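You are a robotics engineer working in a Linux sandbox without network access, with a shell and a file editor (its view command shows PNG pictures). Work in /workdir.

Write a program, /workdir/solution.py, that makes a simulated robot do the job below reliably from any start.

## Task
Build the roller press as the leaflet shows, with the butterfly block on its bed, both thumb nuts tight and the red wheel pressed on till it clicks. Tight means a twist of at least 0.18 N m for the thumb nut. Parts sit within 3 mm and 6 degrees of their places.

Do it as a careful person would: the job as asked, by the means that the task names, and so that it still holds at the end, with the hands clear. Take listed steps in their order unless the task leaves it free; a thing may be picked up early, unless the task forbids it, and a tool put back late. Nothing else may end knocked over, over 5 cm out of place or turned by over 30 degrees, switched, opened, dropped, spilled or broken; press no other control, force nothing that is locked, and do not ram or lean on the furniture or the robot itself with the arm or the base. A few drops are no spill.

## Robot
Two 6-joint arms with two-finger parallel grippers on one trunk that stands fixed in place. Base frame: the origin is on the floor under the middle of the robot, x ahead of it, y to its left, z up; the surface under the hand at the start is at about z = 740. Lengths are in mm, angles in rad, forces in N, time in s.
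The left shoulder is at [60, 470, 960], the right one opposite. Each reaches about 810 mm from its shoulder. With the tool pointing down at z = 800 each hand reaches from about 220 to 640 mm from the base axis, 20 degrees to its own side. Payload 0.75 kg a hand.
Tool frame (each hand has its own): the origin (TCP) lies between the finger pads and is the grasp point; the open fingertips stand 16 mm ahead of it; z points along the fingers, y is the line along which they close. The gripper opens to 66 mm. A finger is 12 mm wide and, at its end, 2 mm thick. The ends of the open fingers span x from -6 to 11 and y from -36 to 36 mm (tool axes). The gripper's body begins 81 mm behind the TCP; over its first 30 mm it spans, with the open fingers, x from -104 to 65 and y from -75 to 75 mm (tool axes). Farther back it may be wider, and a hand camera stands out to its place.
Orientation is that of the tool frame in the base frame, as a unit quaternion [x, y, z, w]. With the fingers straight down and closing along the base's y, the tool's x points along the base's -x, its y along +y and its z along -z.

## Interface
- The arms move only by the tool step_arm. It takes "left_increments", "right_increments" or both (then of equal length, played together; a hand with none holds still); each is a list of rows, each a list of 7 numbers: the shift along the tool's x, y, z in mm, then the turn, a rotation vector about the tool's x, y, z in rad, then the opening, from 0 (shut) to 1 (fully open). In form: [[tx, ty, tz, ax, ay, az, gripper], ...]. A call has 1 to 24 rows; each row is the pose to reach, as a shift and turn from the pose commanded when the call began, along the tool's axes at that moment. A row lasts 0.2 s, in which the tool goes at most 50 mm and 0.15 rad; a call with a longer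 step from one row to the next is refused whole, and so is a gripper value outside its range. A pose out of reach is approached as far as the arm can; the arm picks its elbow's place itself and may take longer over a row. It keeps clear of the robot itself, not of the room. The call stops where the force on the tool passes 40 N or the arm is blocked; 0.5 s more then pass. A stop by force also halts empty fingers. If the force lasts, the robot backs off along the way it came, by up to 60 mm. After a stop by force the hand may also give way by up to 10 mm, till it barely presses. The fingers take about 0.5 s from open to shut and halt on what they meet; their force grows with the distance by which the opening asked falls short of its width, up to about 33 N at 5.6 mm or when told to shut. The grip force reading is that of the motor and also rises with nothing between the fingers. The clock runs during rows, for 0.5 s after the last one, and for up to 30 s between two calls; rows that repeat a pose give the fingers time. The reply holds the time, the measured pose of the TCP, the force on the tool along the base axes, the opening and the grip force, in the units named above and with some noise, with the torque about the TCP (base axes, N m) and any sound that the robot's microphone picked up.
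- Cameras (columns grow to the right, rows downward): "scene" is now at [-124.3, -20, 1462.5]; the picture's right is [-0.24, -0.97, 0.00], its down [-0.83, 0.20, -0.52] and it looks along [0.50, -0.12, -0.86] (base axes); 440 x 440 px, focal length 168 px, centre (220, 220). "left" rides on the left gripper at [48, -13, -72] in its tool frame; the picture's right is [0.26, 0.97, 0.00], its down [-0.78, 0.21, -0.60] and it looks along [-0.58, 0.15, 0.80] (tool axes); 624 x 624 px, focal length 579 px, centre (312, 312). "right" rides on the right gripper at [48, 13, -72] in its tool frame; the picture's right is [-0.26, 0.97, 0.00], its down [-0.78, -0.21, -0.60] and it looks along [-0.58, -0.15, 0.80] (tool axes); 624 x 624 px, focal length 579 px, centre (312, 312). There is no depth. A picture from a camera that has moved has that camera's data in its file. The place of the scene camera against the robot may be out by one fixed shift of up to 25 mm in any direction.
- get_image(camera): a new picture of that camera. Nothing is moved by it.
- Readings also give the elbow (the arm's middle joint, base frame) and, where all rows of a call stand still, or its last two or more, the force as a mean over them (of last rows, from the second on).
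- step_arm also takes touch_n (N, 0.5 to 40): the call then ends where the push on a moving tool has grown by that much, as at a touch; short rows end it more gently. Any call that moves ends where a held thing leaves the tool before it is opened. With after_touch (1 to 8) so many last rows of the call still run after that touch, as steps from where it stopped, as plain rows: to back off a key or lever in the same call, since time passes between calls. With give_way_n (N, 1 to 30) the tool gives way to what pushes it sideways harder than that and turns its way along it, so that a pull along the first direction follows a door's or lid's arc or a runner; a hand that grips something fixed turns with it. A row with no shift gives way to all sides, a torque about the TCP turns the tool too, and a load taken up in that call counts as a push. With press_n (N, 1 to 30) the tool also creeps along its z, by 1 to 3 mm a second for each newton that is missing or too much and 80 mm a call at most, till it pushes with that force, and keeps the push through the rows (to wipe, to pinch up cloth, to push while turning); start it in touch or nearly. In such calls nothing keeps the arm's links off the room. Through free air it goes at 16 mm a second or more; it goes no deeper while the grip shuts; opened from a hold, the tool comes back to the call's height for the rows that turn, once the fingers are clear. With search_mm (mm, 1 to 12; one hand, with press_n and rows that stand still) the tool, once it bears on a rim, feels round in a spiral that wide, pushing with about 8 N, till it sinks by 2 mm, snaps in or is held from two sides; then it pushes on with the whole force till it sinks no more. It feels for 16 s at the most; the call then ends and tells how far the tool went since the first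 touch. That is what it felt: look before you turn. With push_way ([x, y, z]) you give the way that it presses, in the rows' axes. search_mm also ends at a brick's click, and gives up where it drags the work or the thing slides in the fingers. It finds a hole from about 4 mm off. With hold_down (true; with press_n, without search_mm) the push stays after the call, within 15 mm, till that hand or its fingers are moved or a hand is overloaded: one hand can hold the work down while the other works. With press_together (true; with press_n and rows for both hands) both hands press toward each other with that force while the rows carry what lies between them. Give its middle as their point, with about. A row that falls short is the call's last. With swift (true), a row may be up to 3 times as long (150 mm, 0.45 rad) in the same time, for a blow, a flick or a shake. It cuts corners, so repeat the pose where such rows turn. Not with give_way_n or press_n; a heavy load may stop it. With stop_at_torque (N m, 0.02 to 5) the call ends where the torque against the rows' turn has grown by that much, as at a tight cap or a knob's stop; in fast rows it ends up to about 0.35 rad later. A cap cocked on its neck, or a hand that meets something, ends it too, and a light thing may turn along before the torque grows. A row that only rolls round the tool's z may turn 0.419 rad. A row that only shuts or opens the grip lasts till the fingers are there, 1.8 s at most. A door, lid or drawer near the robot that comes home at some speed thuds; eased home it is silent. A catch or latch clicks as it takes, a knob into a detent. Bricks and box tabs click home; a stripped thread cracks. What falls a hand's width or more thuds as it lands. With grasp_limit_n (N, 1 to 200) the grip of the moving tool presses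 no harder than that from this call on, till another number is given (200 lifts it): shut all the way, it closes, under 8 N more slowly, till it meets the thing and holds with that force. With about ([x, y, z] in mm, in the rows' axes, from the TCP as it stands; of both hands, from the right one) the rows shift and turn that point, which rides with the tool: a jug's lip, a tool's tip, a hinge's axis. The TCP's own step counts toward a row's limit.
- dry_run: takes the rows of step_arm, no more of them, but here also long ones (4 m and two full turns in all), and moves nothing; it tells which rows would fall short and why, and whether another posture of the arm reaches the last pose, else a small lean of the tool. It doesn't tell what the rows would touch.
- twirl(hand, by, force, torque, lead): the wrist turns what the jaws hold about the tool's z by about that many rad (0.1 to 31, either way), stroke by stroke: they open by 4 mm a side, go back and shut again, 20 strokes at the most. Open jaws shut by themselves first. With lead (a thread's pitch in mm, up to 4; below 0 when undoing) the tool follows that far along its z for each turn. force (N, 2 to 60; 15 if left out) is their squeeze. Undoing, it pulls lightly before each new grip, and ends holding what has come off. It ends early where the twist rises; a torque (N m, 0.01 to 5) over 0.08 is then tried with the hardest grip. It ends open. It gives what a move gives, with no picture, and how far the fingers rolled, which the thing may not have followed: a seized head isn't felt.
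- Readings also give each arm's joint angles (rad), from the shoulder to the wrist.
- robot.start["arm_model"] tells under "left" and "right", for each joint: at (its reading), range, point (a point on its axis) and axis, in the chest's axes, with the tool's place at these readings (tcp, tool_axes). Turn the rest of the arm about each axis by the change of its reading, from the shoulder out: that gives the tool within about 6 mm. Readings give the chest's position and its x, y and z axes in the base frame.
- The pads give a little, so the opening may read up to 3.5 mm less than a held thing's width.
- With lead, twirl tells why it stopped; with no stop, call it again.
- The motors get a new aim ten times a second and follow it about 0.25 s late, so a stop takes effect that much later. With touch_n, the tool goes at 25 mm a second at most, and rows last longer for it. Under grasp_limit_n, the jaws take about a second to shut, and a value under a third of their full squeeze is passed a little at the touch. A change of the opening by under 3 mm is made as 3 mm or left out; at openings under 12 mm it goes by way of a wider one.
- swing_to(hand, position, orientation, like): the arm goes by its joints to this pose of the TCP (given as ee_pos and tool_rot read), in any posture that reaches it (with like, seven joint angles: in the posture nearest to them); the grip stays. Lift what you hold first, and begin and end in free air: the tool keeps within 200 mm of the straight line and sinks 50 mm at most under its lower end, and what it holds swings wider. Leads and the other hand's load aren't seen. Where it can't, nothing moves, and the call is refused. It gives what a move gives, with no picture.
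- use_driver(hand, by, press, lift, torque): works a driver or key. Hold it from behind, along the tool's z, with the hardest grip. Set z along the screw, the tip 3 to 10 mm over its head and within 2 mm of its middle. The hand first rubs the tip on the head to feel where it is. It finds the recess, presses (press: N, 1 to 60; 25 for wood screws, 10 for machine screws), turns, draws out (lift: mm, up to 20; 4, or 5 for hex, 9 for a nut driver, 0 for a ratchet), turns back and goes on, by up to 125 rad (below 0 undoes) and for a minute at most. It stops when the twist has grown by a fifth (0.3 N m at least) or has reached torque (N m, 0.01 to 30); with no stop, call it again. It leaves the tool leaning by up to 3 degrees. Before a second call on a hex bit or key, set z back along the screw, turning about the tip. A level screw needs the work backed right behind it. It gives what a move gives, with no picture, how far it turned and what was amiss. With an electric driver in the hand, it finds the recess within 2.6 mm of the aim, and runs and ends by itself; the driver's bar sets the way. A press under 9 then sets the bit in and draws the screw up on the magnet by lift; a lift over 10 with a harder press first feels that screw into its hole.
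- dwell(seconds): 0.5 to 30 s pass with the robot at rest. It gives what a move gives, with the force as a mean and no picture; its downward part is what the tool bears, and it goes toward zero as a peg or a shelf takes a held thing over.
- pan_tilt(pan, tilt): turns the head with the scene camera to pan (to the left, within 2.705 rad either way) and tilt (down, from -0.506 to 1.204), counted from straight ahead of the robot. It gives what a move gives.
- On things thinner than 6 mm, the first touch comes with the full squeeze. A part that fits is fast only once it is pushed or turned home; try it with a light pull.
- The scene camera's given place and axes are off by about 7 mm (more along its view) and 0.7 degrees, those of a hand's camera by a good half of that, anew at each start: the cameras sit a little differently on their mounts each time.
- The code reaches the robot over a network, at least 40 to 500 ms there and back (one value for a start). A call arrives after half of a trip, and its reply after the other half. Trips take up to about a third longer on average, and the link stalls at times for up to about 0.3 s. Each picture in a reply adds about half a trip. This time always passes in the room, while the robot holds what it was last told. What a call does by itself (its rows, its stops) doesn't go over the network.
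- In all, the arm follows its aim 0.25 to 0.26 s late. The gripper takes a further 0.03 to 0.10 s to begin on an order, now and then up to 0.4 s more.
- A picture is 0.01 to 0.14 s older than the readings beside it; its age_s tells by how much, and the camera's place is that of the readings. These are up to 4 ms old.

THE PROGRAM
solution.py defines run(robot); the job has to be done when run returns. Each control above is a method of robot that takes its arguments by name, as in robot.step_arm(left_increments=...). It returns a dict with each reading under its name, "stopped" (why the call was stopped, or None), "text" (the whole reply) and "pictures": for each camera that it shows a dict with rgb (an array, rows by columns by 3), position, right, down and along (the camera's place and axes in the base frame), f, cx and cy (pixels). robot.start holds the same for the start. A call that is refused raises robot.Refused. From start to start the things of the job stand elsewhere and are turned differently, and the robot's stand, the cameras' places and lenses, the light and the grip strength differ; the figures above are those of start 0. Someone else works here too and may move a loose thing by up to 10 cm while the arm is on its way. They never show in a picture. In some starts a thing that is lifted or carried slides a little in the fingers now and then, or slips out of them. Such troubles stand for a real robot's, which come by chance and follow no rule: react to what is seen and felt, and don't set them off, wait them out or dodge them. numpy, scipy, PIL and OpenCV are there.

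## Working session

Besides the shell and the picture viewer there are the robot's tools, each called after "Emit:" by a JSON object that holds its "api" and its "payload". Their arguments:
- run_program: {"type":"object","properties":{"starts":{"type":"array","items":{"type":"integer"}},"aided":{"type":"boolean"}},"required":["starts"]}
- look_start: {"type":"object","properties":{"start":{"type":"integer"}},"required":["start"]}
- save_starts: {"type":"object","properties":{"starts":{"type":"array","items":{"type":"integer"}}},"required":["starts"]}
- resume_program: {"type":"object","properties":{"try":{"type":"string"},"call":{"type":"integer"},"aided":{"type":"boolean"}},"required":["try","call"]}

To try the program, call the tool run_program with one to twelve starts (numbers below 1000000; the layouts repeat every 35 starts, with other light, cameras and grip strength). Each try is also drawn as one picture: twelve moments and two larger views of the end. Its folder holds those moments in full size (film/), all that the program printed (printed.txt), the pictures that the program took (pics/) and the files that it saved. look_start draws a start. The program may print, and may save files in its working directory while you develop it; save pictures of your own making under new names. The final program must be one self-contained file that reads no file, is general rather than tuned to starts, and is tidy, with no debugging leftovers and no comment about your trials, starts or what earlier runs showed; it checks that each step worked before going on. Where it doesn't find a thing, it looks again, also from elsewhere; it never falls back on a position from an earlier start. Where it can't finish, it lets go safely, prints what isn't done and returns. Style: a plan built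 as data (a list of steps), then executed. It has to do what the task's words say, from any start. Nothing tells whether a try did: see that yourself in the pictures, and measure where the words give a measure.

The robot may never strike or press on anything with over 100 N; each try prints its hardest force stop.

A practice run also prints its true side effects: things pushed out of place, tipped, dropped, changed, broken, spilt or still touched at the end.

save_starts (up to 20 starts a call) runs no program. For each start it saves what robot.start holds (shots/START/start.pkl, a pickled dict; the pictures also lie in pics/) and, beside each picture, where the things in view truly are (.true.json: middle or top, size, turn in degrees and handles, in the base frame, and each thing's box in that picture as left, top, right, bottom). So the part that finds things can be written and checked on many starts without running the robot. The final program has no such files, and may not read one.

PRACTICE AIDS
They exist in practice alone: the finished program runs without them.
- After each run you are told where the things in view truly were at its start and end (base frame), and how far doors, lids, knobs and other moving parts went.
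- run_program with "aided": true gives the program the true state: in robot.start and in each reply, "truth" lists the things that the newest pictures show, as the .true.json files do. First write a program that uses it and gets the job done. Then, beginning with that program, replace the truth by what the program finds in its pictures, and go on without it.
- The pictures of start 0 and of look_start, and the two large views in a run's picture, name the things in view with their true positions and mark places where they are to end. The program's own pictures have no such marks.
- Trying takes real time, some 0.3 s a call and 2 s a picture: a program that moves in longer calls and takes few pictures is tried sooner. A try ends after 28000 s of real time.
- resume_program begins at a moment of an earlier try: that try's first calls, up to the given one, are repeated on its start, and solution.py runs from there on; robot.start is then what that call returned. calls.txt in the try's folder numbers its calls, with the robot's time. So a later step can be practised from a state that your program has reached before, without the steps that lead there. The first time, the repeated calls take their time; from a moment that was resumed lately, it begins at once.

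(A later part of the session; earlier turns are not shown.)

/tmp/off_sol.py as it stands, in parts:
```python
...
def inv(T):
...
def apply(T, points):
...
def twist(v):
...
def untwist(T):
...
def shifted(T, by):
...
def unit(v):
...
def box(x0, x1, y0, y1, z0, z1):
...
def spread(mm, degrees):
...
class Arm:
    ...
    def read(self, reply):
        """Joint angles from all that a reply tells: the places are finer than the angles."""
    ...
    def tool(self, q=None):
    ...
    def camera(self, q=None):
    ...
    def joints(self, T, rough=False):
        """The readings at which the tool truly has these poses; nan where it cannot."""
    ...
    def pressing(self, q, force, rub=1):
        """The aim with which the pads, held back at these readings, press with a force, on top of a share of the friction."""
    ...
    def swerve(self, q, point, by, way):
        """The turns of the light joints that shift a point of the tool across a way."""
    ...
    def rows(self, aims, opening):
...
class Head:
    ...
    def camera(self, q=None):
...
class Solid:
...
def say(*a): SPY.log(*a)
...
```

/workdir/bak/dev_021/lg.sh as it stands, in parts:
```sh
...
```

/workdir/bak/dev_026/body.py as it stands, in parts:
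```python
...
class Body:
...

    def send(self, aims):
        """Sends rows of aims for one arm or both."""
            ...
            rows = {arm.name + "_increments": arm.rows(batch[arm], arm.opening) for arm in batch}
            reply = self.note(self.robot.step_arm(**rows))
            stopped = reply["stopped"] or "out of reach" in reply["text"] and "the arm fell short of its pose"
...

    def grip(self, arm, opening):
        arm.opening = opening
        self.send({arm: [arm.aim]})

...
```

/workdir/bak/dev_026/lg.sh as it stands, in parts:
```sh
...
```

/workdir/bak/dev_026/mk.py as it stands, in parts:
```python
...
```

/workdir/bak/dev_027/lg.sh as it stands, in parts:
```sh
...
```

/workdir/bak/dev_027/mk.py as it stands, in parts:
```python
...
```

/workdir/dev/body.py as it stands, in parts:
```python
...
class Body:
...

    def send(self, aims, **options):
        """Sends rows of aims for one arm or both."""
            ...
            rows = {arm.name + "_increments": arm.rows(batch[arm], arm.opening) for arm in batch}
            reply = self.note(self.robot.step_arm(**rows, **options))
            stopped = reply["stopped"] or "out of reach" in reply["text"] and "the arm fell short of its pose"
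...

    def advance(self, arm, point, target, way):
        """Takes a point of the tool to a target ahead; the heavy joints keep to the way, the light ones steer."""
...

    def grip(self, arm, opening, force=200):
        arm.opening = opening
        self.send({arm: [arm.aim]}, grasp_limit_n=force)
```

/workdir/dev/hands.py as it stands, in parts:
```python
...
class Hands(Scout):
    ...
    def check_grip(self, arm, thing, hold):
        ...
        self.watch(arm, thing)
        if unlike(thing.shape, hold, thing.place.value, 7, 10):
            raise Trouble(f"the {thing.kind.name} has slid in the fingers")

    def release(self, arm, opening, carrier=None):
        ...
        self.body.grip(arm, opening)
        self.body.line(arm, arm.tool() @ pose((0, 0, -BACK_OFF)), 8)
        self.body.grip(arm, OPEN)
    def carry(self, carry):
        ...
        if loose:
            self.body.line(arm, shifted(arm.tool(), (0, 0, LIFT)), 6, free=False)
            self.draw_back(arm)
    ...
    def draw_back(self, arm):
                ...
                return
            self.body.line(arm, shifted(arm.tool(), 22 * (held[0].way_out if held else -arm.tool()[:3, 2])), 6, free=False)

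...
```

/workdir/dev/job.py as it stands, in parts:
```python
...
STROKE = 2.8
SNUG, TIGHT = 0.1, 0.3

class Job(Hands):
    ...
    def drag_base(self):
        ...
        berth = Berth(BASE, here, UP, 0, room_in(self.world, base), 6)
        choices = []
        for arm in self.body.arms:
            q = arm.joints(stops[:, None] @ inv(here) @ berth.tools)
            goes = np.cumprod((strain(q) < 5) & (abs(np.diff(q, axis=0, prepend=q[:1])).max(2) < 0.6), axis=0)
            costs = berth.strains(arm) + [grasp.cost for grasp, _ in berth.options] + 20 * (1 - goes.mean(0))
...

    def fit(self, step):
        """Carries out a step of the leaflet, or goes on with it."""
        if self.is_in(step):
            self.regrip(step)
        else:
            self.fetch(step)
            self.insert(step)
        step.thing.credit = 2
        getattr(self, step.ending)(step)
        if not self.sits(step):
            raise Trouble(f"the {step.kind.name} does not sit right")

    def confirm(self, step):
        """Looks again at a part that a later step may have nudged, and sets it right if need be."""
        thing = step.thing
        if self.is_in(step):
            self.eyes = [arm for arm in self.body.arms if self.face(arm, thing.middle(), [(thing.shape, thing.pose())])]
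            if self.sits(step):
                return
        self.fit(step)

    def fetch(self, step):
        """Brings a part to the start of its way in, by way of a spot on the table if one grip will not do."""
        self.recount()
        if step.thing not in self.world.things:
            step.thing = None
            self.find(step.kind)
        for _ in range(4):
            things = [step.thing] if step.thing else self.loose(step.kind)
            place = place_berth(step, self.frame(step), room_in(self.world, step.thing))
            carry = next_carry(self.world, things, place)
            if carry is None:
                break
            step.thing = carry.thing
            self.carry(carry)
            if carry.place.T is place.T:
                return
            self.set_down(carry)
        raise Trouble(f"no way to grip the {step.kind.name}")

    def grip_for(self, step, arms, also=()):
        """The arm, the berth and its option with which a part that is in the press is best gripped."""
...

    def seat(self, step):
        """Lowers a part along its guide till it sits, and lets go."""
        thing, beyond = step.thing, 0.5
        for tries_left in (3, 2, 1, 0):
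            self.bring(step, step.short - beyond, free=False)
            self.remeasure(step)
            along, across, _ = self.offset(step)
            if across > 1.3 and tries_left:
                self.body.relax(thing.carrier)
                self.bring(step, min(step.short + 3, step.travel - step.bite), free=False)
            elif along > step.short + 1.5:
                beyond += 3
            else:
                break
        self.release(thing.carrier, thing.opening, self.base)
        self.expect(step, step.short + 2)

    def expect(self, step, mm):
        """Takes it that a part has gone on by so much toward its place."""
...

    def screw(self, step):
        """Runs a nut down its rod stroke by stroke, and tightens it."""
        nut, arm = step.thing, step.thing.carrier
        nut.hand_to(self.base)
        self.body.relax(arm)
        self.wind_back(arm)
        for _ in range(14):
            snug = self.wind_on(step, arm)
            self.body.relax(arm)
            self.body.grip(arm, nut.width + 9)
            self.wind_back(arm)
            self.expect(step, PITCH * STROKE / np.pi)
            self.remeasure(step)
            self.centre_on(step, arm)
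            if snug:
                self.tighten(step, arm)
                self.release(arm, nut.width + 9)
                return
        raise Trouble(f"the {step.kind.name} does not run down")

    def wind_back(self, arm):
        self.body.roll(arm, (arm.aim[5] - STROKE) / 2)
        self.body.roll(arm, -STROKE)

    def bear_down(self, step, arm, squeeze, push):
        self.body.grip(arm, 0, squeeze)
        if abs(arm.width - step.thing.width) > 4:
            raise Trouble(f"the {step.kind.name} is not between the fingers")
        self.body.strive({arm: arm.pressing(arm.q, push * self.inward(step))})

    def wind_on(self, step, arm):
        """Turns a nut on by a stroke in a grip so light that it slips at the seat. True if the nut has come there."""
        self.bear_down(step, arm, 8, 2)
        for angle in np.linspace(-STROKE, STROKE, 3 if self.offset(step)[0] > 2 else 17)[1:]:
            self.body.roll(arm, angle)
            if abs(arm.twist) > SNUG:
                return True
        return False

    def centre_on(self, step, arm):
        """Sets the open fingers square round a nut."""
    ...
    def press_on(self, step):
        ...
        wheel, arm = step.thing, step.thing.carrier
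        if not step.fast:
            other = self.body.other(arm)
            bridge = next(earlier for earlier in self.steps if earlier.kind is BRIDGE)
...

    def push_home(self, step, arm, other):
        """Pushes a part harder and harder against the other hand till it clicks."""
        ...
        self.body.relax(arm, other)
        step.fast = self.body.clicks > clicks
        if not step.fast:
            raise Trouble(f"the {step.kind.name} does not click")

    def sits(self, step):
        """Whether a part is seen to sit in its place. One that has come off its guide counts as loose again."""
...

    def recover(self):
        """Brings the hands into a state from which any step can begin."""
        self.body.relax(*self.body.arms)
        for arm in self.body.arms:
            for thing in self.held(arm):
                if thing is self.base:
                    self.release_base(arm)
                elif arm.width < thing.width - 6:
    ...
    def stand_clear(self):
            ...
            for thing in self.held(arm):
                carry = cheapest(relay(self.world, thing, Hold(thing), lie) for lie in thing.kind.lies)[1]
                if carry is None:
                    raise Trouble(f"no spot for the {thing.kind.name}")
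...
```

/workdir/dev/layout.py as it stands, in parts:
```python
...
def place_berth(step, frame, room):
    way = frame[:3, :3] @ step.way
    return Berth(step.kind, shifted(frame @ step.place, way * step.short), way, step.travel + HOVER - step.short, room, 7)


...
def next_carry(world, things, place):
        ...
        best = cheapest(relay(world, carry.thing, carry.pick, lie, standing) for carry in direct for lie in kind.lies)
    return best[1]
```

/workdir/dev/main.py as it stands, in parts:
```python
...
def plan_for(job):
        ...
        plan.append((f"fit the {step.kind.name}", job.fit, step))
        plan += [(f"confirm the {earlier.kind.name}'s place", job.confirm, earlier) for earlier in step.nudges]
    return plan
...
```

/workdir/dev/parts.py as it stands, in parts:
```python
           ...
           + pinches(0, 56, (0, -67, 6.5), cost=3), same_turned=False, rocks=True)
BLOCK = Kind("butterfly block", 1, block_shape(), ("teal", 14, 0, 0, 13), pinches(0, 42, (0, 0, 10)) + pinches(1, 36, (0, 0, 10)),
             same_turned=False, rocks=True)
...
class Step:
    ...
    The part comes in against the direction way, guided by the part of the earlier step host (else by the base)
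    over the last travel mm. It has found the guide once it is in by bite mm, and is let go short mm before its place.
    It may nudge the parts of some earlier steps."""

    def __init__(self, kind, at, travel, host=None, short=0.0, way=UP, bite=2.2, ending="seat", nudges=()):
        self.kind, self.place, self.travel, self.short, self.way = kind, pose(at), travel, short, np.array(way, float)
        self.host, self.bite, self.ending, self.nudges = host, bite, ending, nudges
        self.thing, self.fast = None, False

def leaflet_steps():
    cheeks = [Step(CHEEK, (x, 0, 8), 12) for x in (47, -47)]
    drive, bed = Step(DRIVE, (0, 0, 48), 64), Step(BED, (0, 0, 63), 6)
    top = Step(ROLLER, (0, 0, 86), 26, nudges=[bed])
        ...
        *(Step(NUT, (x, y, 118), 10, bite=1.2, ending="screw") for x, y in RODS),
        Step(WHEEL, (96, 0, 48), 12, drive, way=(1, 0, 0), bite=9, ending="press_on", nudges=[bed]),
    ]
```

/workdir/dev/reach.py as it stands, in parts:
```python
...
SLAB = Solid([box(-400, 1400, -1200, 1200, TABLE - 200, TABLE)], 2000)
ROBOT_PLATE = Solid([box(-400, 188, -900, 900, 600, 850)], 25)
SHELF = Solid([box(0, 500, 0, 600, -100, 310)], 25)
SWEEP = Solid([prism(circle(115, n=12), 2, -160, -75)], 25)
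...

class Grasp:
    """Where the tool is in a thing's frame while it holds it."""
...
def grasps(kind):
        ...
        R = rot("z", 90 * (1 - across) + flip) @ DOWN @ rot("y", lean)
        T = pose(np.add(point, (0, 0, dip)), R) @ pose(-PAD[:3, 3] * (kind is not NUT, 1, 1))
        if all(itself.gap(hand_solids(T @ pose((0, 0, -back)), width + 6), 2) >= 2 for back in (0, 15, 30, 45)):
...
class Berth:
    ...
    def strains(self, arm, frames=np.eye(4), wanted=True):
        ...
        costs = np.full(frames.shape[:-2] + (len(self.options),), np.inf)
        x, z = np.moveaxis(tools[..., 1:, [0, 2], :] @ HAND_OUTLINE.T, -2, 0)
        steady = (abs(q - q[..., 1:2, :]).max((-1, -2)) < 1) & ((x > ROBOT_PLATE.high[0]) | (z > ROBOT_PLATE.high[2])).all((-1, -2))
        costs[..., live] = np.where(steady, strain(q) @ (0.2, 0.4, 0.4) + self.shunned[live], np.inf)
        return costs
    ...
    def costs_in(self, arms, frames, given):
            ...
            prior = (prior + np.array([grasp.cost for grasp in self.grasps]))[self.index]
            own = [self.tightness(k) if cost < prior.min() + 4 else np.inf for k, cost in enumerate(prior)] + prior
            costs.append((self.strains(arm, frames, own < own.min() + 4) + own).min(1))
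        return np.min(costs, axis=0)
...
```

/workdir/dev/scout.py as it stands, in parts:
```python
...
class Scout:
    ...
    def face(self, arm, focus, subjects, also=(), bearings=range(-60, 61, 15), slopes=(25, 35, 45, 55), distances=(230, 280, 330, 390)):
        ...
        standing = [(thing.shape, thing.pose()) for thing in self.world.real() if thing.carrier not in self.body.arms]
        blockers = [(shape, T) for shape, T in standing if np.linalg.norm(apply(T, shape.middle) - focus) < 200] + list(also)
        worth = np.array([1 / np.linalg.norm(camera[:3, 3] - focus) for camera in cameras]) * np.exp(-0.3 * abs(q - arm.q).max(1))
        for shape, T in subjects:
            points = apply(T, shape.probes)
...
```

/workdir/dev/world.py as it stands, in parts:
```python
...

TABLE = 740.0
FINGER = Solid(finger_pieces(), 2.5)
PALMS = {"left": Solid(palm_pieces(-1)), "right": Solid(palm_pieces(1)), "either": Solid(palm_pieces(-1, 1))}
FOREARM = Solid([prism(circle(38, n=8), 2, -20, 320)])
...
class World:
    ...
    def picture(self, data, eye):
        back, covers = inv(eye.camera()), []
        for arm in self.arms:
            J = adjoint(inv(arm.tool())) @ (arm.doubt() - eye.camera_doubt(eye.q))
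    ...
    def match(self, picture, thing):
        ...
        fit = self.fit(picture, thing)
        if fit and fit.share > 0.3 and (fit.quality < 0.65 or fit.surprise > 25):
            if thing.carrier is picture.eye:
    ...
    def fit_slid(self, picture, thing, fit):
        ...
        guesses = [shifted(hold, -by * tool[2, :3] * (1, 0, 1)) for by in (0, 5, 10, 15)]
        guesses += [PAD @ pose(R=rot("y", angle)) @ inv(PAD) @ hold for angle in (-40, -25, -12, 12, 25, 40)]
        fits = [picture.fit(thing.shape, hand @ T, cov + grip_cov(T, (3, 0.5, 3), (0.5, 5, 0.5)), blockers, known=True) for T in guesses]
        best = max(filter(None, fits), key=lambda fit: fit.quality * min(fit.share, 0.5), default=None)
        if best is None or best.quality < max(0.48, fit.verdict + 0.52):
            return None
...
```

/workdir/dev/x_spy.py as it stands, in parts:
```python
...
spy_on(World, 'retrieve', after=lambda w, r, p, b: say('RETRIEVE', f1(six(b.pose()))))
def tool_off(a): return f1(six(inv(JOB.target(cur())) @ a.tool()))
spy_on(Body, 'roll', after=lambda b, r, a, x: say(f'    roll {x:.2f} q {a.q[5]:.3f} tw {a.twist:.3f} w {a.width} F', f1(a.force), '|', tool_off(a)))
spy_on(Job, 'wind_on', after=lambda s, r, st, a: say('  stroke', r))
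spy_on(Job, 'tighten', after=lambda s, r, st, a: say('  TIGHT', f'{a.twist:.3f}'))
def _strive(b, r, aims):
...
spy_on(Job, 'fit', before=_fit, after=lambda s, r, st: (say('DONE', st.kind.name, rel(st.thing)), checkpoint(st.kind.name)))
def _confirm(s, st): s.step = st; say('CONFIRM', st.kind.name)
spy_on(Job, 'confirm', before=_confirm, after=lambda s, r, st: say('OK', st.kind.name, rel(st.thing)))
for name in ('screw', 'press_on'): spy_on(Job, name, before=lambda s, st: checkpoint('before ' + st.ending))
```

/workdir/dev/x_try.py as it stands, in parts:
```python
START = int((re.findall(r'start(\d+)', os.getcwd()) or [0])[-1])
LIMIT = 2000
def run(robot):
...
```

View /tmp/a.png

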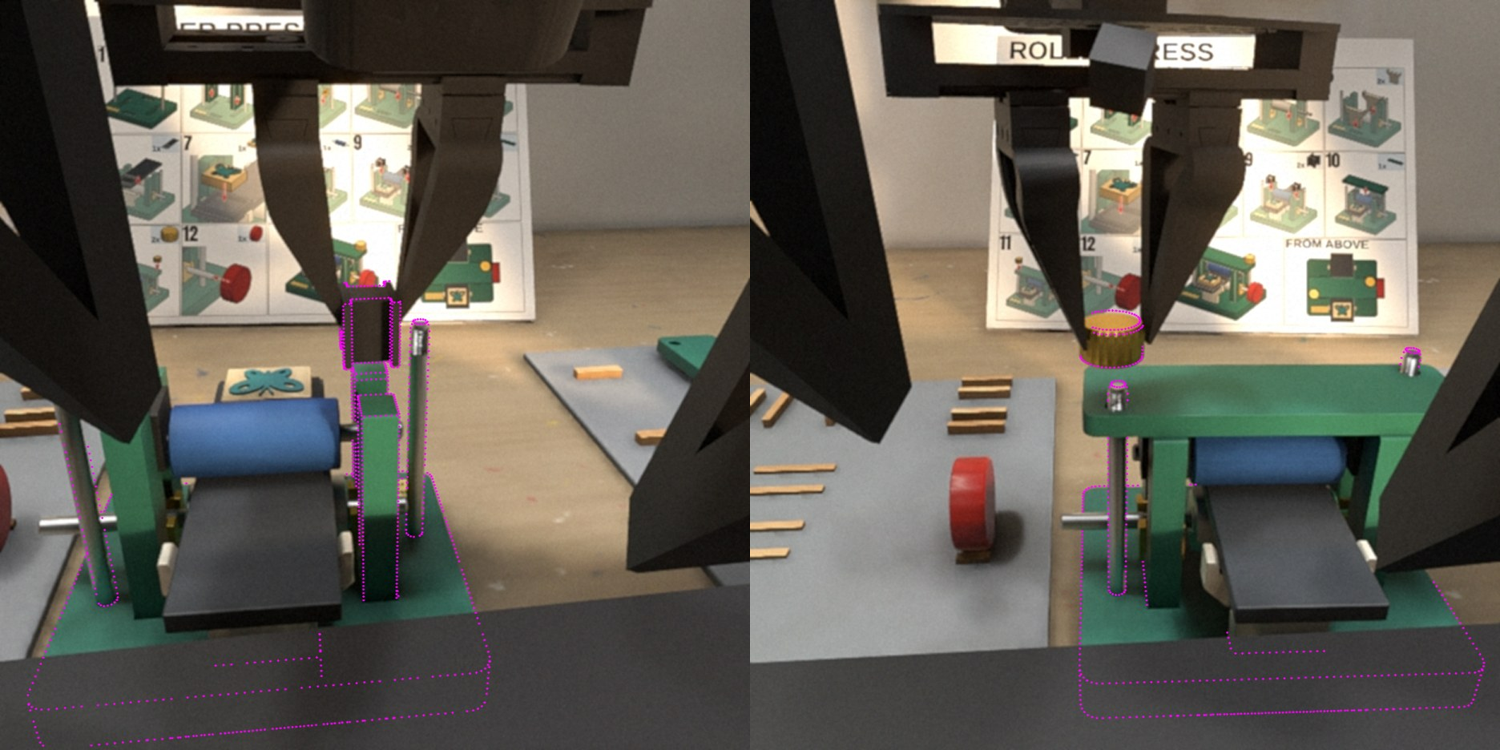

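```bash
cd /workdir/dev; W=170 sh lg.sh 027_start5 'STEP 8' '^.549 ' 'ZZZ' 200 | tail -26;  W=170 sh lg.sh 027_start18 'STEP 6' 'STEP 7' 'see' 200 | cut -c1-110 | sed -n 4,30p; W=170 sh lg.sh 027_start1 'SURVEY' 'SITED' 'ZZZ' 20 | cut -c1-260
```

```text
[515 797] see r butte e56 p85 s100 u4 711.6 -426.3 740.5 -0.4 -0.3 -133.4
[518 801] took 34.9 0.2 0.1 -1.0 -0.3 0.3 -0.2
[520 803] see r butte e49 p86 s86 u2 709.3 -425.8 759.0 -0.9 0.2 -132.5
[526 819] see r butte e53 p88 s86 u1 off -2.3 0.3 22.0 -0.3 0 0.4
[529 826] see l base e79 p85 s61 u1 | bed e54 p97 s59 u8 | butte e81 p85 s76 u10 off -1.8 -0.3 20.2 -0.1 -0.3 0.3
[530 826] see r base e79 p70 s3 u2 | bed e64 p97 s19 u22 | butte e51 p88 s86 u1 off -1.9 -0.7 20.5 -0.1 0.3 0.1
[530 826] attend eyes 2 q 1.0 0.3 2.0 0.5 0.4 -0.9
[531 828] bring 11 off 1.1 1.0 11.1 0.1 -0.1 0.2 F 1.1 1.3 2.2 w 34.9
[532 828] see l base e79 p84 s61 u1 | bed e55 p93 s54 u3 | butte e82 p86 s78 u9 off 0.9 1.1 10.9 0.2 -0.2 0.2
[533 828] see r base e67 p100 s4 u1 | bed e57 p95 s29 u2 | butte e53 p88 s86 u2 off 1.1 0.9 10.8 0.1 -0.1 0.2
[534 831] adv off -0.6 0.2 1.3 -0.2 0.2 -0.3 F 0.5 -0.6 5.9 w 34.9
[535 831] see l base e79 p83 s61 u0 | bed e61 p97 s48 u2 | butte e81 p86 s57 u2 off 1.2 0.8 1.3 0.6 -0.8 1.3
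[536 831] see r base e66 p100 s4 u2 | bed e54 p98 s27 u13 | butte e51 p89 s75 u6 off -0.4 -0.2 1.4 -0.2 -0.5 0.4
[536 831] ENTERED butterfly block 0 0 0
[537 833] bring -0.5 off -1.3 0 1.4 0 0.1 0 F -0.3 -2.6 10.9 w 34.9
[538 833] see l base e79 p83 s59 u0 | bed e60 p96 s48 u1 | butte e84 p86 s57 u1 off -0.2 1.0 1.9 0.3 0.1 1.2
[539 833] see r base e71 p100 s4 u1 | bed e53 p97 s28 u7 | butte e49 p87 s76 u10 off -0.3 0.2 1.7 -0.2 -0.1 0.1
[540 835] bring -3.5 off -1.6 0.7 2.1 0.1 0.4 0 F -1.8 -6.1 14.0 w 34.9
[541 835] see l base e78 p83 s61 u0 | bed e58 p94 s47 u1 | butte e83 p86 s57 u1 off -0.3 1.1 2.3 0.4 0.6 1.2
[542 835] see r base e69 p100 s4 u0 | bed e45 p98 s30 u6 | butte e54 p89 s75 u5 off -0.6 0.9 2.4 0.1 0.9 1.3
[543 838] bring -6.5 off -1.8 1.1 2.5 0.7 1.0 0.4 F -4.5 -8.6 18.2 w 34.9
[544 838] see l base e77 p80 s61 u0 | bed e57 p96 s45 u7 | butte e81 p88 s62 u1 off -3.2 1.4 2.5 -0.3 1.9 -0.2
[545 838] see r base e65 p100 s4 u0 | bed e44 p96 s32 u9 | butte e48 p90 s86 u2 off -3.3 1.3 2.6 -0.5 2.1 -0.3
[547 842] bring 2.5 off 1.7 -0.6 2.6 -0.1 0.1 -0.4 F -0.4 0.7 -0.1 w 34.9
[548 843] bring -6.5 off -3.4 -0.2 2.5 0.2 1.5 -0.3 F -3.3 -6.2 16.3 w 34.9
[549 843] see l base e78 p80 s60 u0 | bed e62 p95 s45 u2 | butte e63 p86 s72 u1 off -4.7 0.2 2.6 -0.2 1.7 -0.8
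[307 502] took 11.1 -0.5 0.7 -0.3 -0.1 -0.2 -0.3
[318 525] attend eyes 2 q -1.1 0.7 1.4 -0.2 0.8 -2.6
[319 527] bring 19 off 1.3 -0.7 18.9 0.3 -0.1 0.1 F -3.5 6.6 1.4 w 11.1
[322 529] adv off 1.7 0 10.5 0.5 -0.5 0.3 F 0.3 -0.6 6.9 w 11.1
[324 529] not in bed rest 0 0 0
[326 533] bring 23 off 0.4 -2.4 24.2 -0.2 0.3 0 F 0.6 -1.2 -4.4 w 11.1
[329 535] bring 19 off 0.3 -2.2 18.1 -0.1 0.2 0 F 0.8 -1.1 1.9 w 11.1
[332 537] bring 17 off -0.1 -0.3 16.7 0 0.1 -0.2 F 0.4 -1.8 2.1 w 11.1
[335 539] adv off 0.8 0.2 10.8 0 -0.1 0 F -1.4 1.4 7.6 w 11.1
[338 541] adv off 3.4 0.9 10.5 0.5 -0.8 0 F -0.1 -0.8 10.8 w 11.1
[340 541] not in bed rest 0.2 0.5 0
[342 545] bring 23 off -2.3 -0.8 24.8 -0.2 0.3 -0.1 F 3.7 -8.3 -3.1 w 11.1
[345 547] bring 19 off -0.7 0.7 18.7 0 -0.1 0 F 1.3 -1.6 2.4 w 11.1
[348 550] adv off 1.5 0.9 11.3 0 -0.7 0.3 F 0.1 1.2 7.5 w 11.1
[350 550] not in bed rest -0.5 1.4 0
[352 553] bring 23 off -0.1 -0.3 25.1 0 0 0 F 3.3 -6.7 -4.2 w 11.1
[355 555] bring 19 off 1.2 0.7 19.9 0.2 -0.2 0 F 0.7 -1.7 2.5 w 11.1
[358 558] adv off 0.2 1.0 11.4 0.3 -0.3 -0.1 F -2.8 3.5 8.5 w 11.1
[360 558] not in bed rest -0.3 2.2 0
[362 562] bring 23 off -1.9 0.2 23.6 -0.1 0.1 0 F 4.4 -7.5 -3.3 w 11.1
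[365 564] bring 19 off -2.1 -0.7 17.7 -0.1 0 0.2 F -0.5 0.7 1.8 w 11.1
[368 565] bring 17 off -1.0 -0.2 16.1 0.1 0.1 -0.1 F -3.5 7.4 1.6 w 11.1
[371 568] adv off 0.2 -0.2 7.7 0.1 0.1 -0.1 F 0.2 1.3 3.5 w 11.1
[373 568] ENTERED bed rest -1.3 1.7 0
[374 570] bring -0.5 off 0.2 -0.5 -0.2 -0.1 0 -0.2 F -2.7 5.2 4.1 w 11.1
[376 570] release off 0.1 -0.5 -0.6 -0.3 0 -0.1 F -2.7 5.2 4.1 w 11.1
[382 577] DONE bed rest off -0.8 -1.5 -0.2 -1.6 0.4 -0.2
[82 183] SURVEY []
[82 183] take right base lean 0 w 13.5 414.7 -83.4 741.8 0 0 109.9
[84 197] exam base e79 p92 s35 u3 414.7 -83.3 741.8 0 0 110.0
[86 199] see r base e76 p95 s20 u7 414.7 -83.2 741.8 0 0 110.0
[89 204] took 13.4 -0.3 -0.4 -1.3 0.1 -0.3 0.1
[99 220] step_arm {} right hand out of reach, approached as far as the arm can: row 6 (row 6: the arm would meet the robot's body; short by 4.0 mm and 017 rad)
[99 220] TROUBLE the arm fell short of its pose
[100 222] release 302.8 -45.5 741.2 0.3 0.2 89.2 F 5.7 -10.2 11.0 w 13.9
[101 223] step_arm {} right hand out of reach, approached as far as the arm can: row 2 (row 2: the arm would meet the robot's body; short by 4.0 mm and 0 rad)
[101 223] TROUBLE the arm fell short of its pose
[102 224] release 298.6 -42.4 741.1 0.4 -0.3 89.6 F 8.6 -0.4 -0.3 w 13.7
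[110 237] see r base e84 p87 s93 u1 294.9 -45.2 742.0 0 0 88.3
[113 242] see l base e79 p96 s100 u1 294.8 -45.3 742.0 0 0 88.4
[115 249] SITED 294.9 -45.3 742.0 0 0 88.4 for 305.0 -44.2 741.8 0 0 90.0
```

```bash
cd /workdir/dev; awk '$1>=319 && $1<=327 && $2==1 {printf "%d q %.2f %.2f %.2f %.2f %.2f %.2f\n",$1,$3,$4,$5,$6,$7,$8}' ../runs/027_start2/motors.txt; cat > /tmp/t.py <<'E'
import pickle,numpy as np
s=pickle.load(open('/workdir/shots/0/start.pkl','rb'))
print(s['arm_model']['right']['range'], s['arm_model']['left']['range'])
E
python3 - < /tmp/t.py; cat flow.py
```

```text
319 q -1.11 0.91 0.95 0.01 1.26 -2.70
320 q -1.13 1.14 0.51 0.09 1.65 -2.73
321 q -1.14 1.14 0.50 0.09 1.65 -2.74
324 q -1.14 1.15 0.46 0.09 1.67 -2.74
325 q -1.14 1.15 0.44 0.10 1.68 -2.74
326 q -1.13 1.15 0.44 0.10 1.69 -2.73
327 q -1.13 1.15 0.44 0.10 1.68 -2.73
[[-3.05433, 3.05433], [-1.81514, 1.22173], [0.0, 0.0], [0.03491, 3.10669], [-3.05433, 3.05433], [-1.8326, 2.19911], [-3.05433, 3.05433]] [[-3.05433, 3.05433], [-1.81514, 1.22173], [0.0, 0.0], [0.03491, 3.10669], [-3.05433, 3.05433], [-1.8326, 2.19911], [-3.05433, 3.05433]]
"""Flow test with a perfect kinematic robot and no vision:  python3 flow.py layouts..."""
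from fakeworld import *
from main import *
import job as J, hands as H, traceback
class F: quality=.8;share=.8;good=True;surprise=0
World.match=World.examine=lambda s,p,t:F
Scout.look=lambda s,e:None
Arm.pressing=lambda s,q,f,rub=1:s.aim
Arm.at_ease=lambda s:s.aim
Arm.learn=lambda *a:None
Body.regain=lambda s,a:setattr(a,'adrift',False)
Arm.lag=lambda s:np.zeros(6)
LOG=[]
def send(self,aims,**k):
    for a,rows in aims.items():
        P=chain(np.array([a.aim,*rows]))[-1]
        d=np.array([untwist(inv(x)@y) for x,y in zip(P,P[1:])])
        pure=abs(d[:,:5]).max()<1e-6
        assert np.linalg.norm(d[:,:3],axis=1).max()<50 and np.linalg.norm(d[:,3:],axis=1).max()<(.41 if pure else .15),'row too long'
        assert not pure or abs(rows[-1][5]-a.aim[5])<3.1
        S.clock+=.2*len(rows)+.8*(1+len(rows)//24)
        a.aim=rows[-1];q=a.aim
        for _ in range(3): q=a.aim-a.lead(q,a.way)
        a.q=q
        if a.opening==0: a.width=a.want
        else: a.width=a.opening
        names=[x.name for x in traceback.extract_stack()]
        a.twist=0
        if 'wind_on' in names and S.offset(S.step)[0]<.5 and a.q[5]>0: a.twist=.15
        if 'tighten' in names: a.twist=.35
        if 'push_home' in names: self.clicks+=1
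        if not S.held(a) and not {'travel','clasp','grip','relax','push_home','screw'}&set(names):
            g=S.room(a).gap(movers(a,a.q,[]),2)
            if g<.5: LOG.append(f'!{names[-4]}{g:.1f}')
Body.send=send
tk=Hands.clasp
def clasp(s,a,t,b,k):
    a.want=b.options[k][0].width;LOG.append(f'{a.name[0]}{np.degrees(np.arccos(-b.tools[k][2,2]*.999999)):.0f}');return tk(s,a,t,b,k)
Hands.clasp=clasp
at=Job.attend
def attend(s,st,out):
    at(s,st,out);LOG.append(f'q{st.thing.carrier.q[2]:.2f}'+('' if len(s.eyes)>1 else '-BLIND'))
Job.attend=attend
for i in map(int,sys.argv[1:]):
    t0=time.time();B,W=world_of(i)
    class R:
        start=B.robot.start
        class Refused(Exception): pass
    S=Job(R);S.body,S.world,S.belief,S.clock=B,W,B.belief,0
    S.lenses={a:Picture(R.start['pictures'][a.name],a,[]) for a in B.arms}
    W.of(BASE)[0].place.value[2,3]=742
    for a in B.arms: a.adrift=False;B.follow(a,[parked(a)])
    W.stands=[apply(t.pose(),t.shape.corners) for t in W.real() if t.kind in (CHEEK,REST,DRIVE,ROLLER,WHEEL,BED,BRIDGE)]
    LOG.clear();ok=True
    for name,action,*st in plan_for(S)[2:]:
        if st: S.step=st[0]
        if name.startswith('fit'):
            st0=st[0];LOG.append('|'+st0.kind.name[:2])
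            if not S.loose(st0.kind):
                t=Thing(st0.kind,S.belief,st0.place,spread(1,1));t.carrier=S.base;t.credit=2;W.things.append(t);st0.thing=t;LOG.append('?');continue
        if not (ok:=S.persist(action,*st,tries=2)): break
    S.persist(S.stand_clear,tries=1)
    print(i,ok,' '.join(LOG),f'{S.clock:.0f}s cpu{time.time()-t0:.0f}',flush=True)
```

```bash
cd /workdir/dev; cat > /tmp/t.py <<'E'
from ed import sub
sub('parts.py','pinches(0, 42, (0, 0, 10)) + pinches(1, 36, (0, 0, 10))','pinches(0, 42, (0, 0, 11)) + pinches(1, 36, (0, 0, 11))',
'''    over the last travel mm. It has found the guide once it is in by bite mm, and is let go short mm before its place.
    It may nudge the parts of some earlier steps."""''',
'''    over the last travel mm. It has found the guide once it is in by bite mm, is lined up anew where the guide
    narrows, ledge mm before its place, and is let go short mm before it. It may nudge the parts of earlier steps."""''',
'short=0.0, way=UP, bite=2.2, ending="seat", nudges=()):','short=0.0, ledge=0.0, way=UP, bite=2.2, ending="seat", nudges=()):',
'''        self.host, self.bite, self.ending, self.nudges = host, bite, ending, nudges
        self.thing, self.fast = None, False''',
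'''        self.host, self.bite, self.ledge, self.ending, self.nudges = host, bite, ledge, ending, nudges
        self.thing, self.unfastened, self.leeway = None, ending != "seat", 2.2''',
'Step(DRIVE, (0, 0, 48), 64)','Step(DRIVE, (0, 0, 48), 64, ledge=21)')
sub('reach.py','''ROBOT_PLATE = Solid([box(-400, 188, -900, 900, 600, 850)], 25)
''','',
'pose(-PAD[:3, 3] * (kind is not NUT, 1, 1))','inv(PAD)',
'''class Grasp:''','''def off_robot(tools):
    """Whether a hand in these poses keeps off the robot's own plate."""
    x, z = np.moveaxis(tools[..., [0, 2], :] @ HAND_OUTLINE.T, -2, 0)
    return ((x > ROBOT_PLATE.high[0]) | (z > ROBOT_PLATE.high[2])).all(-1)


class Grasp:''',
'''        x, z = np.moveaxis(tools[..., 1:, [0, 2], :] @ HAND_OUTLINE.T, -2, 0)
        steady = (abs(q - q[..., 1:2, :]).max((-1, -2)) < 1) & ((x > ROBOT_PLATE.high[0]) | (z > ROBOT_PLATE.high[2])).all((-1, -2))
''','''        steady = (abs(q - q[..., 1:2, :]).max((-1, -2)) < 1) & off_robot(tools[..., 1:, :, :]).all(-1)
''',
'''            own = [self.tightness(k) if cost < prior.min() + 4 else np.inf for k, cost in enumerate(prior)] + prior
''','''            own = np.full(len(prior), np.inf)
            for k in np.argsort(prior):
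                if prior[k] < own.min() + 4:
                    own[k] = prior[k] + self.tightness(k)
''')
sub('world.py','''TABLE = 740.0
''','''TABLE = 740.0
ROBOT_PLATE = Solid([box(-400, 188, -900, 900, 600, 850)], 25)
''',
'''        back, covers = inv(eye.camera()), []
''','''        back = inv(eye.camera())
        covers = [(ROBOT_PLATE, back, 0)]
''',
'''        if fit and fit.share > 0.3 and (fit.quality < 0.65''','''        if fit and fit.share > (0.12 if thing.kind is BASE else 0.3) and (fit.quality < 0.65''',
'best.quality < max(0.48, fit.verdict + 0.52)','best.quality < max(0.48, fit.verdict + 0.6)')
sub('scout.py','''        blockers = [(shape, T) for shape, T in standing if np.linalg.norm(apply(T, shape.middle) - focus) < 200] + list(also)
''','''        blockers = [(shape, T) for shape, T in standing if np.linalg.norm(apply(T, shape.middle) - focus) < 200]
        blockers += [(ROBOT_PLATE, np.eye(4)), *also]
''')
sub('layout.py','''    way = frame[:3, :3] @ step.way
    return Berth(step.kind, shifted(frame @ step.place, way * step.short), way, step.travel + HOVER - step.short, room, 7)
''','''    way, short = frame[:3, :3] @ step.way, step.short + 1
    return Berth(step.kind, shifted(frame @ step.place, way * short), way, step.travel + HOVER - short, room, 7)
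''',
'''    return best[1]
''','''    return best[1]


def lay_down(world, thing):
    """The carry that puts a held thing down somewhere, in any way; None if there is none."""
    return cheapest(relay(world, thing, Hold(thing), lie) for lie in thing.kind.lies)[1]
''')
sub('body.py','''    def grip(self''','''    def orbit(self, arm, angle, axis):
        """Turns a hand about an axis through its pads till its last joint aims at an angle; the light joints keep the pads in place."""
        count, point = int(abs(angle - arm.aim[5]) / 0.141) + 1, PAD[:3, 3]
        turns = np.linspace(0, angle - arm.aim[5], count + 1)[1:, None] * np.eye(6)[5]
        drifts = apply(arm.tool(), point) - [apply(arm.tool(arm.q + turn), point) for turn in turns]
        self.send({arm: [arm.aim + turn + arm.swerve(arm.q + turn, point, drift, axis) for turn, drift in zip(turns, drifts)]})

    def grip(self''',
'''    def grip(self, arm, opening, force=200):
        arm.opening = opening
        self.send({arm: [arm.aim]}, grasp_limit_n=force)''','''    def grip(self, arm, opening):
        arm.opening = opening
        self.send({arm: [arm.aim]})''',
'''    def send(self, aims, **options):''','''    def send(self, aims):''',
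'self.robot.step_arm(**rows, **options)','self.robot.step_arm(**rows)',
'''    def advance(self''','''    def retreat(self, arm, by, free=True):
        """Shifts the tool, and leans it toward the shoulder as far as the arm's reach calls for."""
        T = arm.tool()
        axis = unit(np.cross((0, 0, 1), (arm.shoulder - T)[:3, 3])) @ T[:3, :3]
        goals = np.array([shifted(T @ twist(np.r_[0, 0, 0, axis * lean]), by) for lean in (0, 0.1, 0.2, 0.35)])
        self.line(arm, goals[np.isnan(arm.joints(goals)[:, 0]).argmin()], 7, free)

    def advance(self''')
sub('hands.py','self.body.line(arm, arm.tool() @ pose((0, 0, -BACK_OFF)), 8)','self.body.retreat(arm, -BACK_OFF * arm.tool()[:3, 2])',
'self.body.line(arm, shifted(arm.tool(), (0, 0, LIFT)), 6, free=False)','self.body.retreat(arm, (0, 0, LIFT), free=False)',
'self.body.line(arm, shifted(arm.tool(), 22 * (held[0].way_out if held else -arm.tool()[:3, 2])), 6, free=False)','self.body.retreat(arm, 22 * (held[0].way_out if held else -arm.tool()[:3, 2]), free=False)',
'''        if unlike(thing.shape, hold, thing.place.value, 7, 10):
''','''        if np.linalg.norm(untwist(inv(PAD) @ thing.place.value @ inv(hold) @ PAD) / spread(7, 12)) > 1:
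''')
s=open('job.py').read()
def cut(a,b,new):
    global s
    i=s.index('    def '+a+'(');j=s.index('    def '+b+'(') if b else len(s)
    s=s[:i]+new.lstrip('\n')+('\n' if b else '')+s[j:]
cut('bring','is_in','''
    def bring(self, step, out, free=True, aside=(0, 0, 0)):
        thing = step.thing
        self.body.line(thing.carrier, shifted(self.target(step, out), aside) @ inv(thing.place.value), 4, free)
''')
cut('fit','grip_for','''
    def fit(self, step):
        """Carries out a step of the leaflet, goes on with it, or sees that it is done."""
        if self.is_in(step) and self.behold(step):
            return
        if self.is_in(step):
            self.regrip(step)
        else:
            self.fetch(step)
            self.insert(step)
        step.thing.credit = 2
        getattr(self, step.ending)(step)
        self.remeasure(step)
        if not self.sits(step):
            raise Trouble(f"the {step.kind.name} does not sit right")

    def behold(self, step):
        """Looks afresh at a part that was left in the press; True if its step is done. One that has come off counts as loose again."""
        thing = step.thing
        subjects, bearings = [(thing.shape, thing.pose()), (BASE.shape, self.base.pose())], np.arange(-65, 50, 20) + self.dice.uniform(0, 20)
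        self.eyes = [arm for arm in self.body.arms if self.face(arm, thing.middle(), subjects, bearings=bearings)]
        qualities = [fit.quality for fit in self.remeasure(step) if fit and fit.share > 0.25]
        along, across, turn = self.offset(step)
        if max(qualities, default=1) < 0.3:
            self.world.forget(thing)
        elif across > 8 or turn > 12 or along > step.travel - step.bite + 1:
            thing.hand_to(None)
            thing.credit = 1
        return self.is_in(step) and self.sits(step) and not step.unfastened

    def sits(self, step):
        """Whether a part is in its place, as last measured. Each miss makes the next check a little more lenient."""
        along, across, turn = self.offset(step)
        right = max(abs(along), across, turn / max(1.8, 50 / step.kind.shape.radius)) < step.leeway
        step.leeway = min(step.leeway + 0.15 * (not right), 3)
        return right

    def fetch(self, step):
        """Brings a part to the start of its way in, by way of a spot on the table if one grip will not do."""
        self.recount()
        if step.thing not in self.world.things:
            step.thing = None
            self.find(step.kind)
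        for _ in range(4):
            place = place_berth(step, self.frame(step), room_in(self.world, step.thing))
            if np.min(place.costs(self.body.arms)) == np.inf:
                raise Trouble(f"no room to put the {step.kind.name} in")
            carry = self.plan_carry([step.thing] if step.thing else self.loose(step.kind), place)
            step.thing = carry.thing
            self.carry(carry)
            if carry.place.T is place.T:
                return
            self.set_down(carry)
        raise Trouble(f"the {step.kind.name} does not get any nearer")

    def plan_carry(self, things, place):
        """The next carry on the way to a place. Loose things that seem to offer no grip will be looked for anew."""
        held = things[0].carrier is not None
        carry = next_carry(self.world, things, place) or held and lay_down(self.world, things[0])
        if not carry:
            for thing in things * (not held):
                self.world.forget(thing)
            raise Trouble(f"no way to grip the {place.kind.name}")
        return carry
''')
cut('insert','enter','''
    def tries(self, step, count):
        """Counts tries and gives for each how far to aim aside, which allows for the side to which the last one missed."""
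        allowance = np.zeros(3)
        for attempt in range(count):
            yield attempt, allowance + 0.5 * (attempt > 1) * np.cross(self.dice.normal(size=3), self.inward(step))
            allowance = np.clip(allowance - 0.4 * self.aside(step), -1.5, 1.5)

    def insert(self, step):
        """Lines a part up before its guide and tries it in, till it goes."""
        self.attend(step, step.travel + 4)
        for attempt, aside in self.tries(step, 12):
            if attempt:
                self.back_out(step, step.travel + 11)
            self.line_up(step, step.travel)
            if self.enter(step, aside):
                return
        raise Trouble(f"the {step.kind.name} does not go in")

    def back_out(self, step, out):
        self.body.relax(step.thing.carrier)
        self.bring(step, out, free=False)
        self.remeasure(step)

    def line_up(self, step, mouth):
        for out in (7, 5, 3.5):
            self.bring(step, mouth + out, free=mouth == step.travel)
            self.measure(step)
            along, across, turn = self.offset(step)
            if across < 2 and turn < 0.8 and along < mouth + 9:
                break
''')
cut('seat','expect','''
    def seat(self, step):
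        """Lowers a part along its guide till it sits, and lets go. Where it catches, it is lifted and aimed anew."""
        thing, left = step.thing, 0
        if 0 < step.ledge < self.offset(step)[0]:
            self.line_up(step, step.ledge)
        for attempt, aside in self.tries(step, 8):
            if attempt:
                self.back_out(step, min(step.short + max(1.8 * left, left + 3), step.travel - step.bite))
            self.bring(step, step.short - min(0.5 + attempt, 2.5), False, aside)
            self.remeasure(step)
            along, across, _ = self.offset(step)
            left = along - step.short
            if left < 2.2 and (across < 1.3 or attempt > 2):
                break
        self.release(thing.carrier, thing.opening, self.base)
        self.expect(step, step.short + 2)
''')
cut('screw','press_on','''
    def screw(self, step):
        """Runs a nut down its rod stroke by stroke, till it is tight."""
        nut, arm = step.thing, step.thing.carrier
        nut.hand_to(self.base)
        self.body.relax(arm)
        for _ in range(14):
            start = arm.aim[5]
            step.unfastened = not self.wind_on(step, arm)
            self.expect(step, PITCH * (arm.aim[5] - start) / (2 * np.pi))
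            if not step.unfastened:
                self.release(arm, nut.width + 9)
                return
            self.body.relax(arm)
            self.body.grip(arm, nut.width + 22)
            self.body.roll(arm, 0)
            self.body.roll(arm, -STROKE)
            self.remeasure(step)
            self.centre_on(step, arm)
        raise Trouble(f"the {step.kind.name} does not get tight")

    def wind_on(self, step, arm):
        """Turns a nut on by a stroke, in short steps once the twist rises. True if it has become tight."""
        self.body.grip(arm, 0)
        if abs(arm.width - step.thing.width) > 4:
            raise Trouble(f"the {step.kind.name} is not between the fingers")
        self.body.strive({arm: arm.pressing(arm.q, 4 * self.inward(step))})
        twists = [0]
        while arm.aim[5] < STROKE - 0.05 and min(twists[-2:]) < TIGHT:
            self.body.orbit(arm, min(arm.aim[5] + (1.12 if twists[-1] < SNUG else 0.14), STROKE), self.inward(step))
            twists.append(-arm.twist)
        return min(twists[-2:]) >= TIGHT

    def centre_on(self, step, arm):
        """Sets the open fingers square round a nut."""
        T = arm.tool()
        upright = twist(np.r_[0, 0, 0, np.cross(T[:3, 2], self.inward(step))]) @ T
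        goal = pose((step.thing.pose() @ grasps(NUT)[0].T @ PAD)[:3, 3], upright[:3, :3]) @ inv(PAD)
        if np.linalg.norm(untwist(inv(T) @ goal) / spread(1.3, 1.5)) > 1:
            self.body.line(arm, goal, 4)
            self.body.relax(arm)
''')
i=s.index('    def sits(',s.index('def push_home'));j=s.index('    def recover(');s=s[:i]+s[j:]
open('job.py','w').write(s)
sub('job.py','if not step.fast:\n            other','if step.unfastened:\n            other',
'''        step.fast = self.body.clicks > clicks
        if not step.fast:''','''        step.unfastened = self.body.clicks == clicks
        if step.unfastened:''',
'SNUG, TIGHT = 0.1, 0.3','SNUG, TIGHT = 0.1, 0.29',
'''                carry = cheapest(relay(self.world, thing, Hold(thing), lie) for lie in thing.kind.lies)[1]
''','''                carry = lay_down(self.world, thing)
''',
'''        self.body.relax(*self.body.arms)
        for arm in self.body.arms:
            for thing''','''        self.body.relax(*self.body.arms)
        if self.site is not None:
            self.base.unsettle((3, 3, 0), (0, 0, 2))
        for arm in self.body.arms:
            for thing''',
'''            q = arm.joints(stops[:, None] @ inv(here) @ berth.tools)
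            goes = np.cumprod((strain(q) < 5) & (abs''','''            q = arm.joints(tools)
            goes = np.cumprod((strain(q) < 5) & off_robot(tools) & (abs''',
'''        choices = []
''','''        tools, choices = stops[:, None] @ inv(here) @ berth.tools, []
''')
sub('main.py','''        plan += [(f"confirm the {earlier.kind.name}'s place", job.confirm, earlier) for earlier in step.nudges]''','''        plan += [(f"confirm the {earlier.kind.name}'s place", job.fit, earlier) for earlier in step.nudges]''')
sub('x_spy.py','''def _confirm(s, st): s.step = st; say('CONFIRM', st.kind.name)
spy_on(Job, 'confirm', before=_confirm, after=lambda s, r, st: say('OK', st.kind.name, rel(st.thing)))
''','''spy_on(Job, 'behold', after=lambda s, r, st: say('BEHOLD', r, len(s.eyes)))
''',
'''spy_on(Body, 'roll', after=lambda b, r, a, x: say(f'    roll {x:.2f} q {a.q[5]:.3f} tw {a.twist:.3f} w {a.width} F', f1(a.force), '|', tool_off(a)))''',
'''spy_on(Body, 'orbit', after=lambda b, r, a, x, w: say(f'    roll {x:.2f} q {a.q[5]:.3f} tw {a.twist:.3f} w {a.width} F', f1(a.force), '|', tool_off(a)))''',
'f1(six(inv(JOB.target(cur())) @ a.tool()))','f1(six(inv(JOB.target(cur())) @ a.tool() @ PAD))',
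'''spy_on(Job, 'wind_on', after=lambda s, r, st, a: say('  stroke', r))
spy_on(Job, 'tighten', after=lambda s, r, st, a: say('  TIGHT', f'{a.twist:.3f}'))''','''spy_on(Job, 'wind_on', after=lambda s, r, st, a: say('  TIGHT' if r else '  stroke'))''')
sub('flow.py','''        if 'wind_on' in names and S.offset(S.step)[0]<.5 and a.q[5]>0: a.twist=.15
        if 'tighten' in names: a.twist=.35
''','''        if 'wind_on' in names and S.offset(S.step)[0]<1.2 and a.q[5]>0: a.twist=-.35
''','pure=abs(d[:,:5]).max()<1e-6','pure=abs(d[:,:5]).max()<1e-6;assert abs(rows[-1][5]-a.aim[5])<3.1 or len(rows)>24')
E
python3 - < /tmp/t.py; cat sum.py; python3 flow.py 8 7 & python3 flow.py 33 1; wait
```

```text
"""sum.py RUN [starts]: one token per event"""
import sys,glob,re
for f in sorted(glob.glob(f'/workdir/runs/{sys.argv[1]}_start*/log.txt'),key=lambda f:int(re.findall(r'start(\d+)',f)[0])):
    n=re.findall(r'start(\d+)',f)[0]
    if sys.argv[2:] and n not in sys.argv[2:]: continue
    o=[]
    for l in open(f):
        m=re.match(r'\[(\d+) (\d+)\] *(.*)',l)
        if not m: o.append('EXC' if l.startswith(('Type','Value','Index','Attr','Key','Name','numpy')) else '');continue
        c,t,x=m.groups();w=x.split()
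        if w[0]=='STEP': o.append(f'\n  {c}:{w[2][:5]}{w[1]}' if len(sys.argv)>2 else f'|{w[2][:3]}{w[1]} ')
        elif w[0]=='take': o.append(w[1][0])
        elif w[0]=='adv' and 'off' in x: o.append('a')
        elif w[0]=='TIGHT': o.append('T')
        elif w[0]=='RETRIEVE': o.append('R')
        elif w[0]=='CONFIRM': o.append(' ?')
        elif 'click' in x: o.append('K')
        elif w[0]=='stroke': o.append('s')
        elif w[0]=='ENTERED': o.append('+')
        elif w[0]=='SLID': o.append('S')
        elif w[0]=='SHOVED': o.append('^'+w[1][:2])
        elif w[0]=='FORGET': o.append('F')
        elif w[0]=='TROUBLE': o.append(f'!{c}')
        elif w[0]=='DONE': v=[float(a) for a in w[-6:]];o.append('(%.1f %.1f %.1f)'%tuple(v[:3]) if max(map(abs,v[:3]))>1.2 else '')
        elif w[0]=='SITED': o.append(f'@{t}')
        elif w[0]=='SURVEY': o.append(x[7:] if len(x)>10 else '')
    print(n,''.join(o),f'T{t}')
33 True r10 |ch l10 q0.83 |ch l0 q1.16 |be l20 q0.85 |be l20 q0.73 |dr l0 q1.13 |be l10 q0.88 |be l10 q0.93 |be r20 q1.51 |bu r20 q0.95 |to l0 q0.90 |pr r10 q1.60 |pr r10 q0.84 |br r0 q1.24 |th r0 q1.59 |th r0 q0.83 |wh l20 r25 q1.66 l10 q1.58 1209s cpu37
8 True r10 |ch l20 q0.90 |ch l20 r20 q1.26 |be l20 q0.80 |be l0 r20 q1.46 |dr l0 q0.82 |be l30 r20 q1.37 |be l50 r20 q1.04 |be r10 q1.00 |bu r20 q1.00 |to l20 q0.86 |pr r10 q1.01 |pr r20 q1.41 |br r0 q1.16 |th r0 q1.38 |th ? |wh l25 q1.24 r10 q1.13 1090s cpu39
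1 True r10 |ch l0 q1.17 |ch l20 q0.97 |be l20 q0.79 |be l20 q0.52 |dr l0 q0.82 |be l0 q0.98 |be l10 q0.89 |be r10 q1.00 |bu r20 q0.73 |to l10 q1.04 |pr r10 q0.92 |pr r10 q1.67 |br r0 q1.31 |th r0 q0.99 |th r0 q1.60 |wh l15 q1.57 r30 q1.45 1145s cpu33
7 True r10 |ch l10 q0.85 |ch l0 q1.20 |be l20 q0.72 |be l20 q0.90 |dr l0 q1.04 |be l10 q0.98 |be l20 q1.43 |be r20 q1.58 |bu r0 q1.45 |to l0 q0.92 |pr r10 q1.59 |pr r10 r50 r0 q0.93 |br r0 q1.26 |th r0 q1.49 |th r0 q0.85 |wh l20 r18 q1.98 l20 q1.89 1288s cpu43
```

```bash
cd /workdir/dev; sed -i 's/^LIMIT = 2000/LIMIT = 2400/' x_try.py; python3 mk.py x_try; cp -r /workdir/dev /workdir/bak/dev_028
```

```text
(no output)
```

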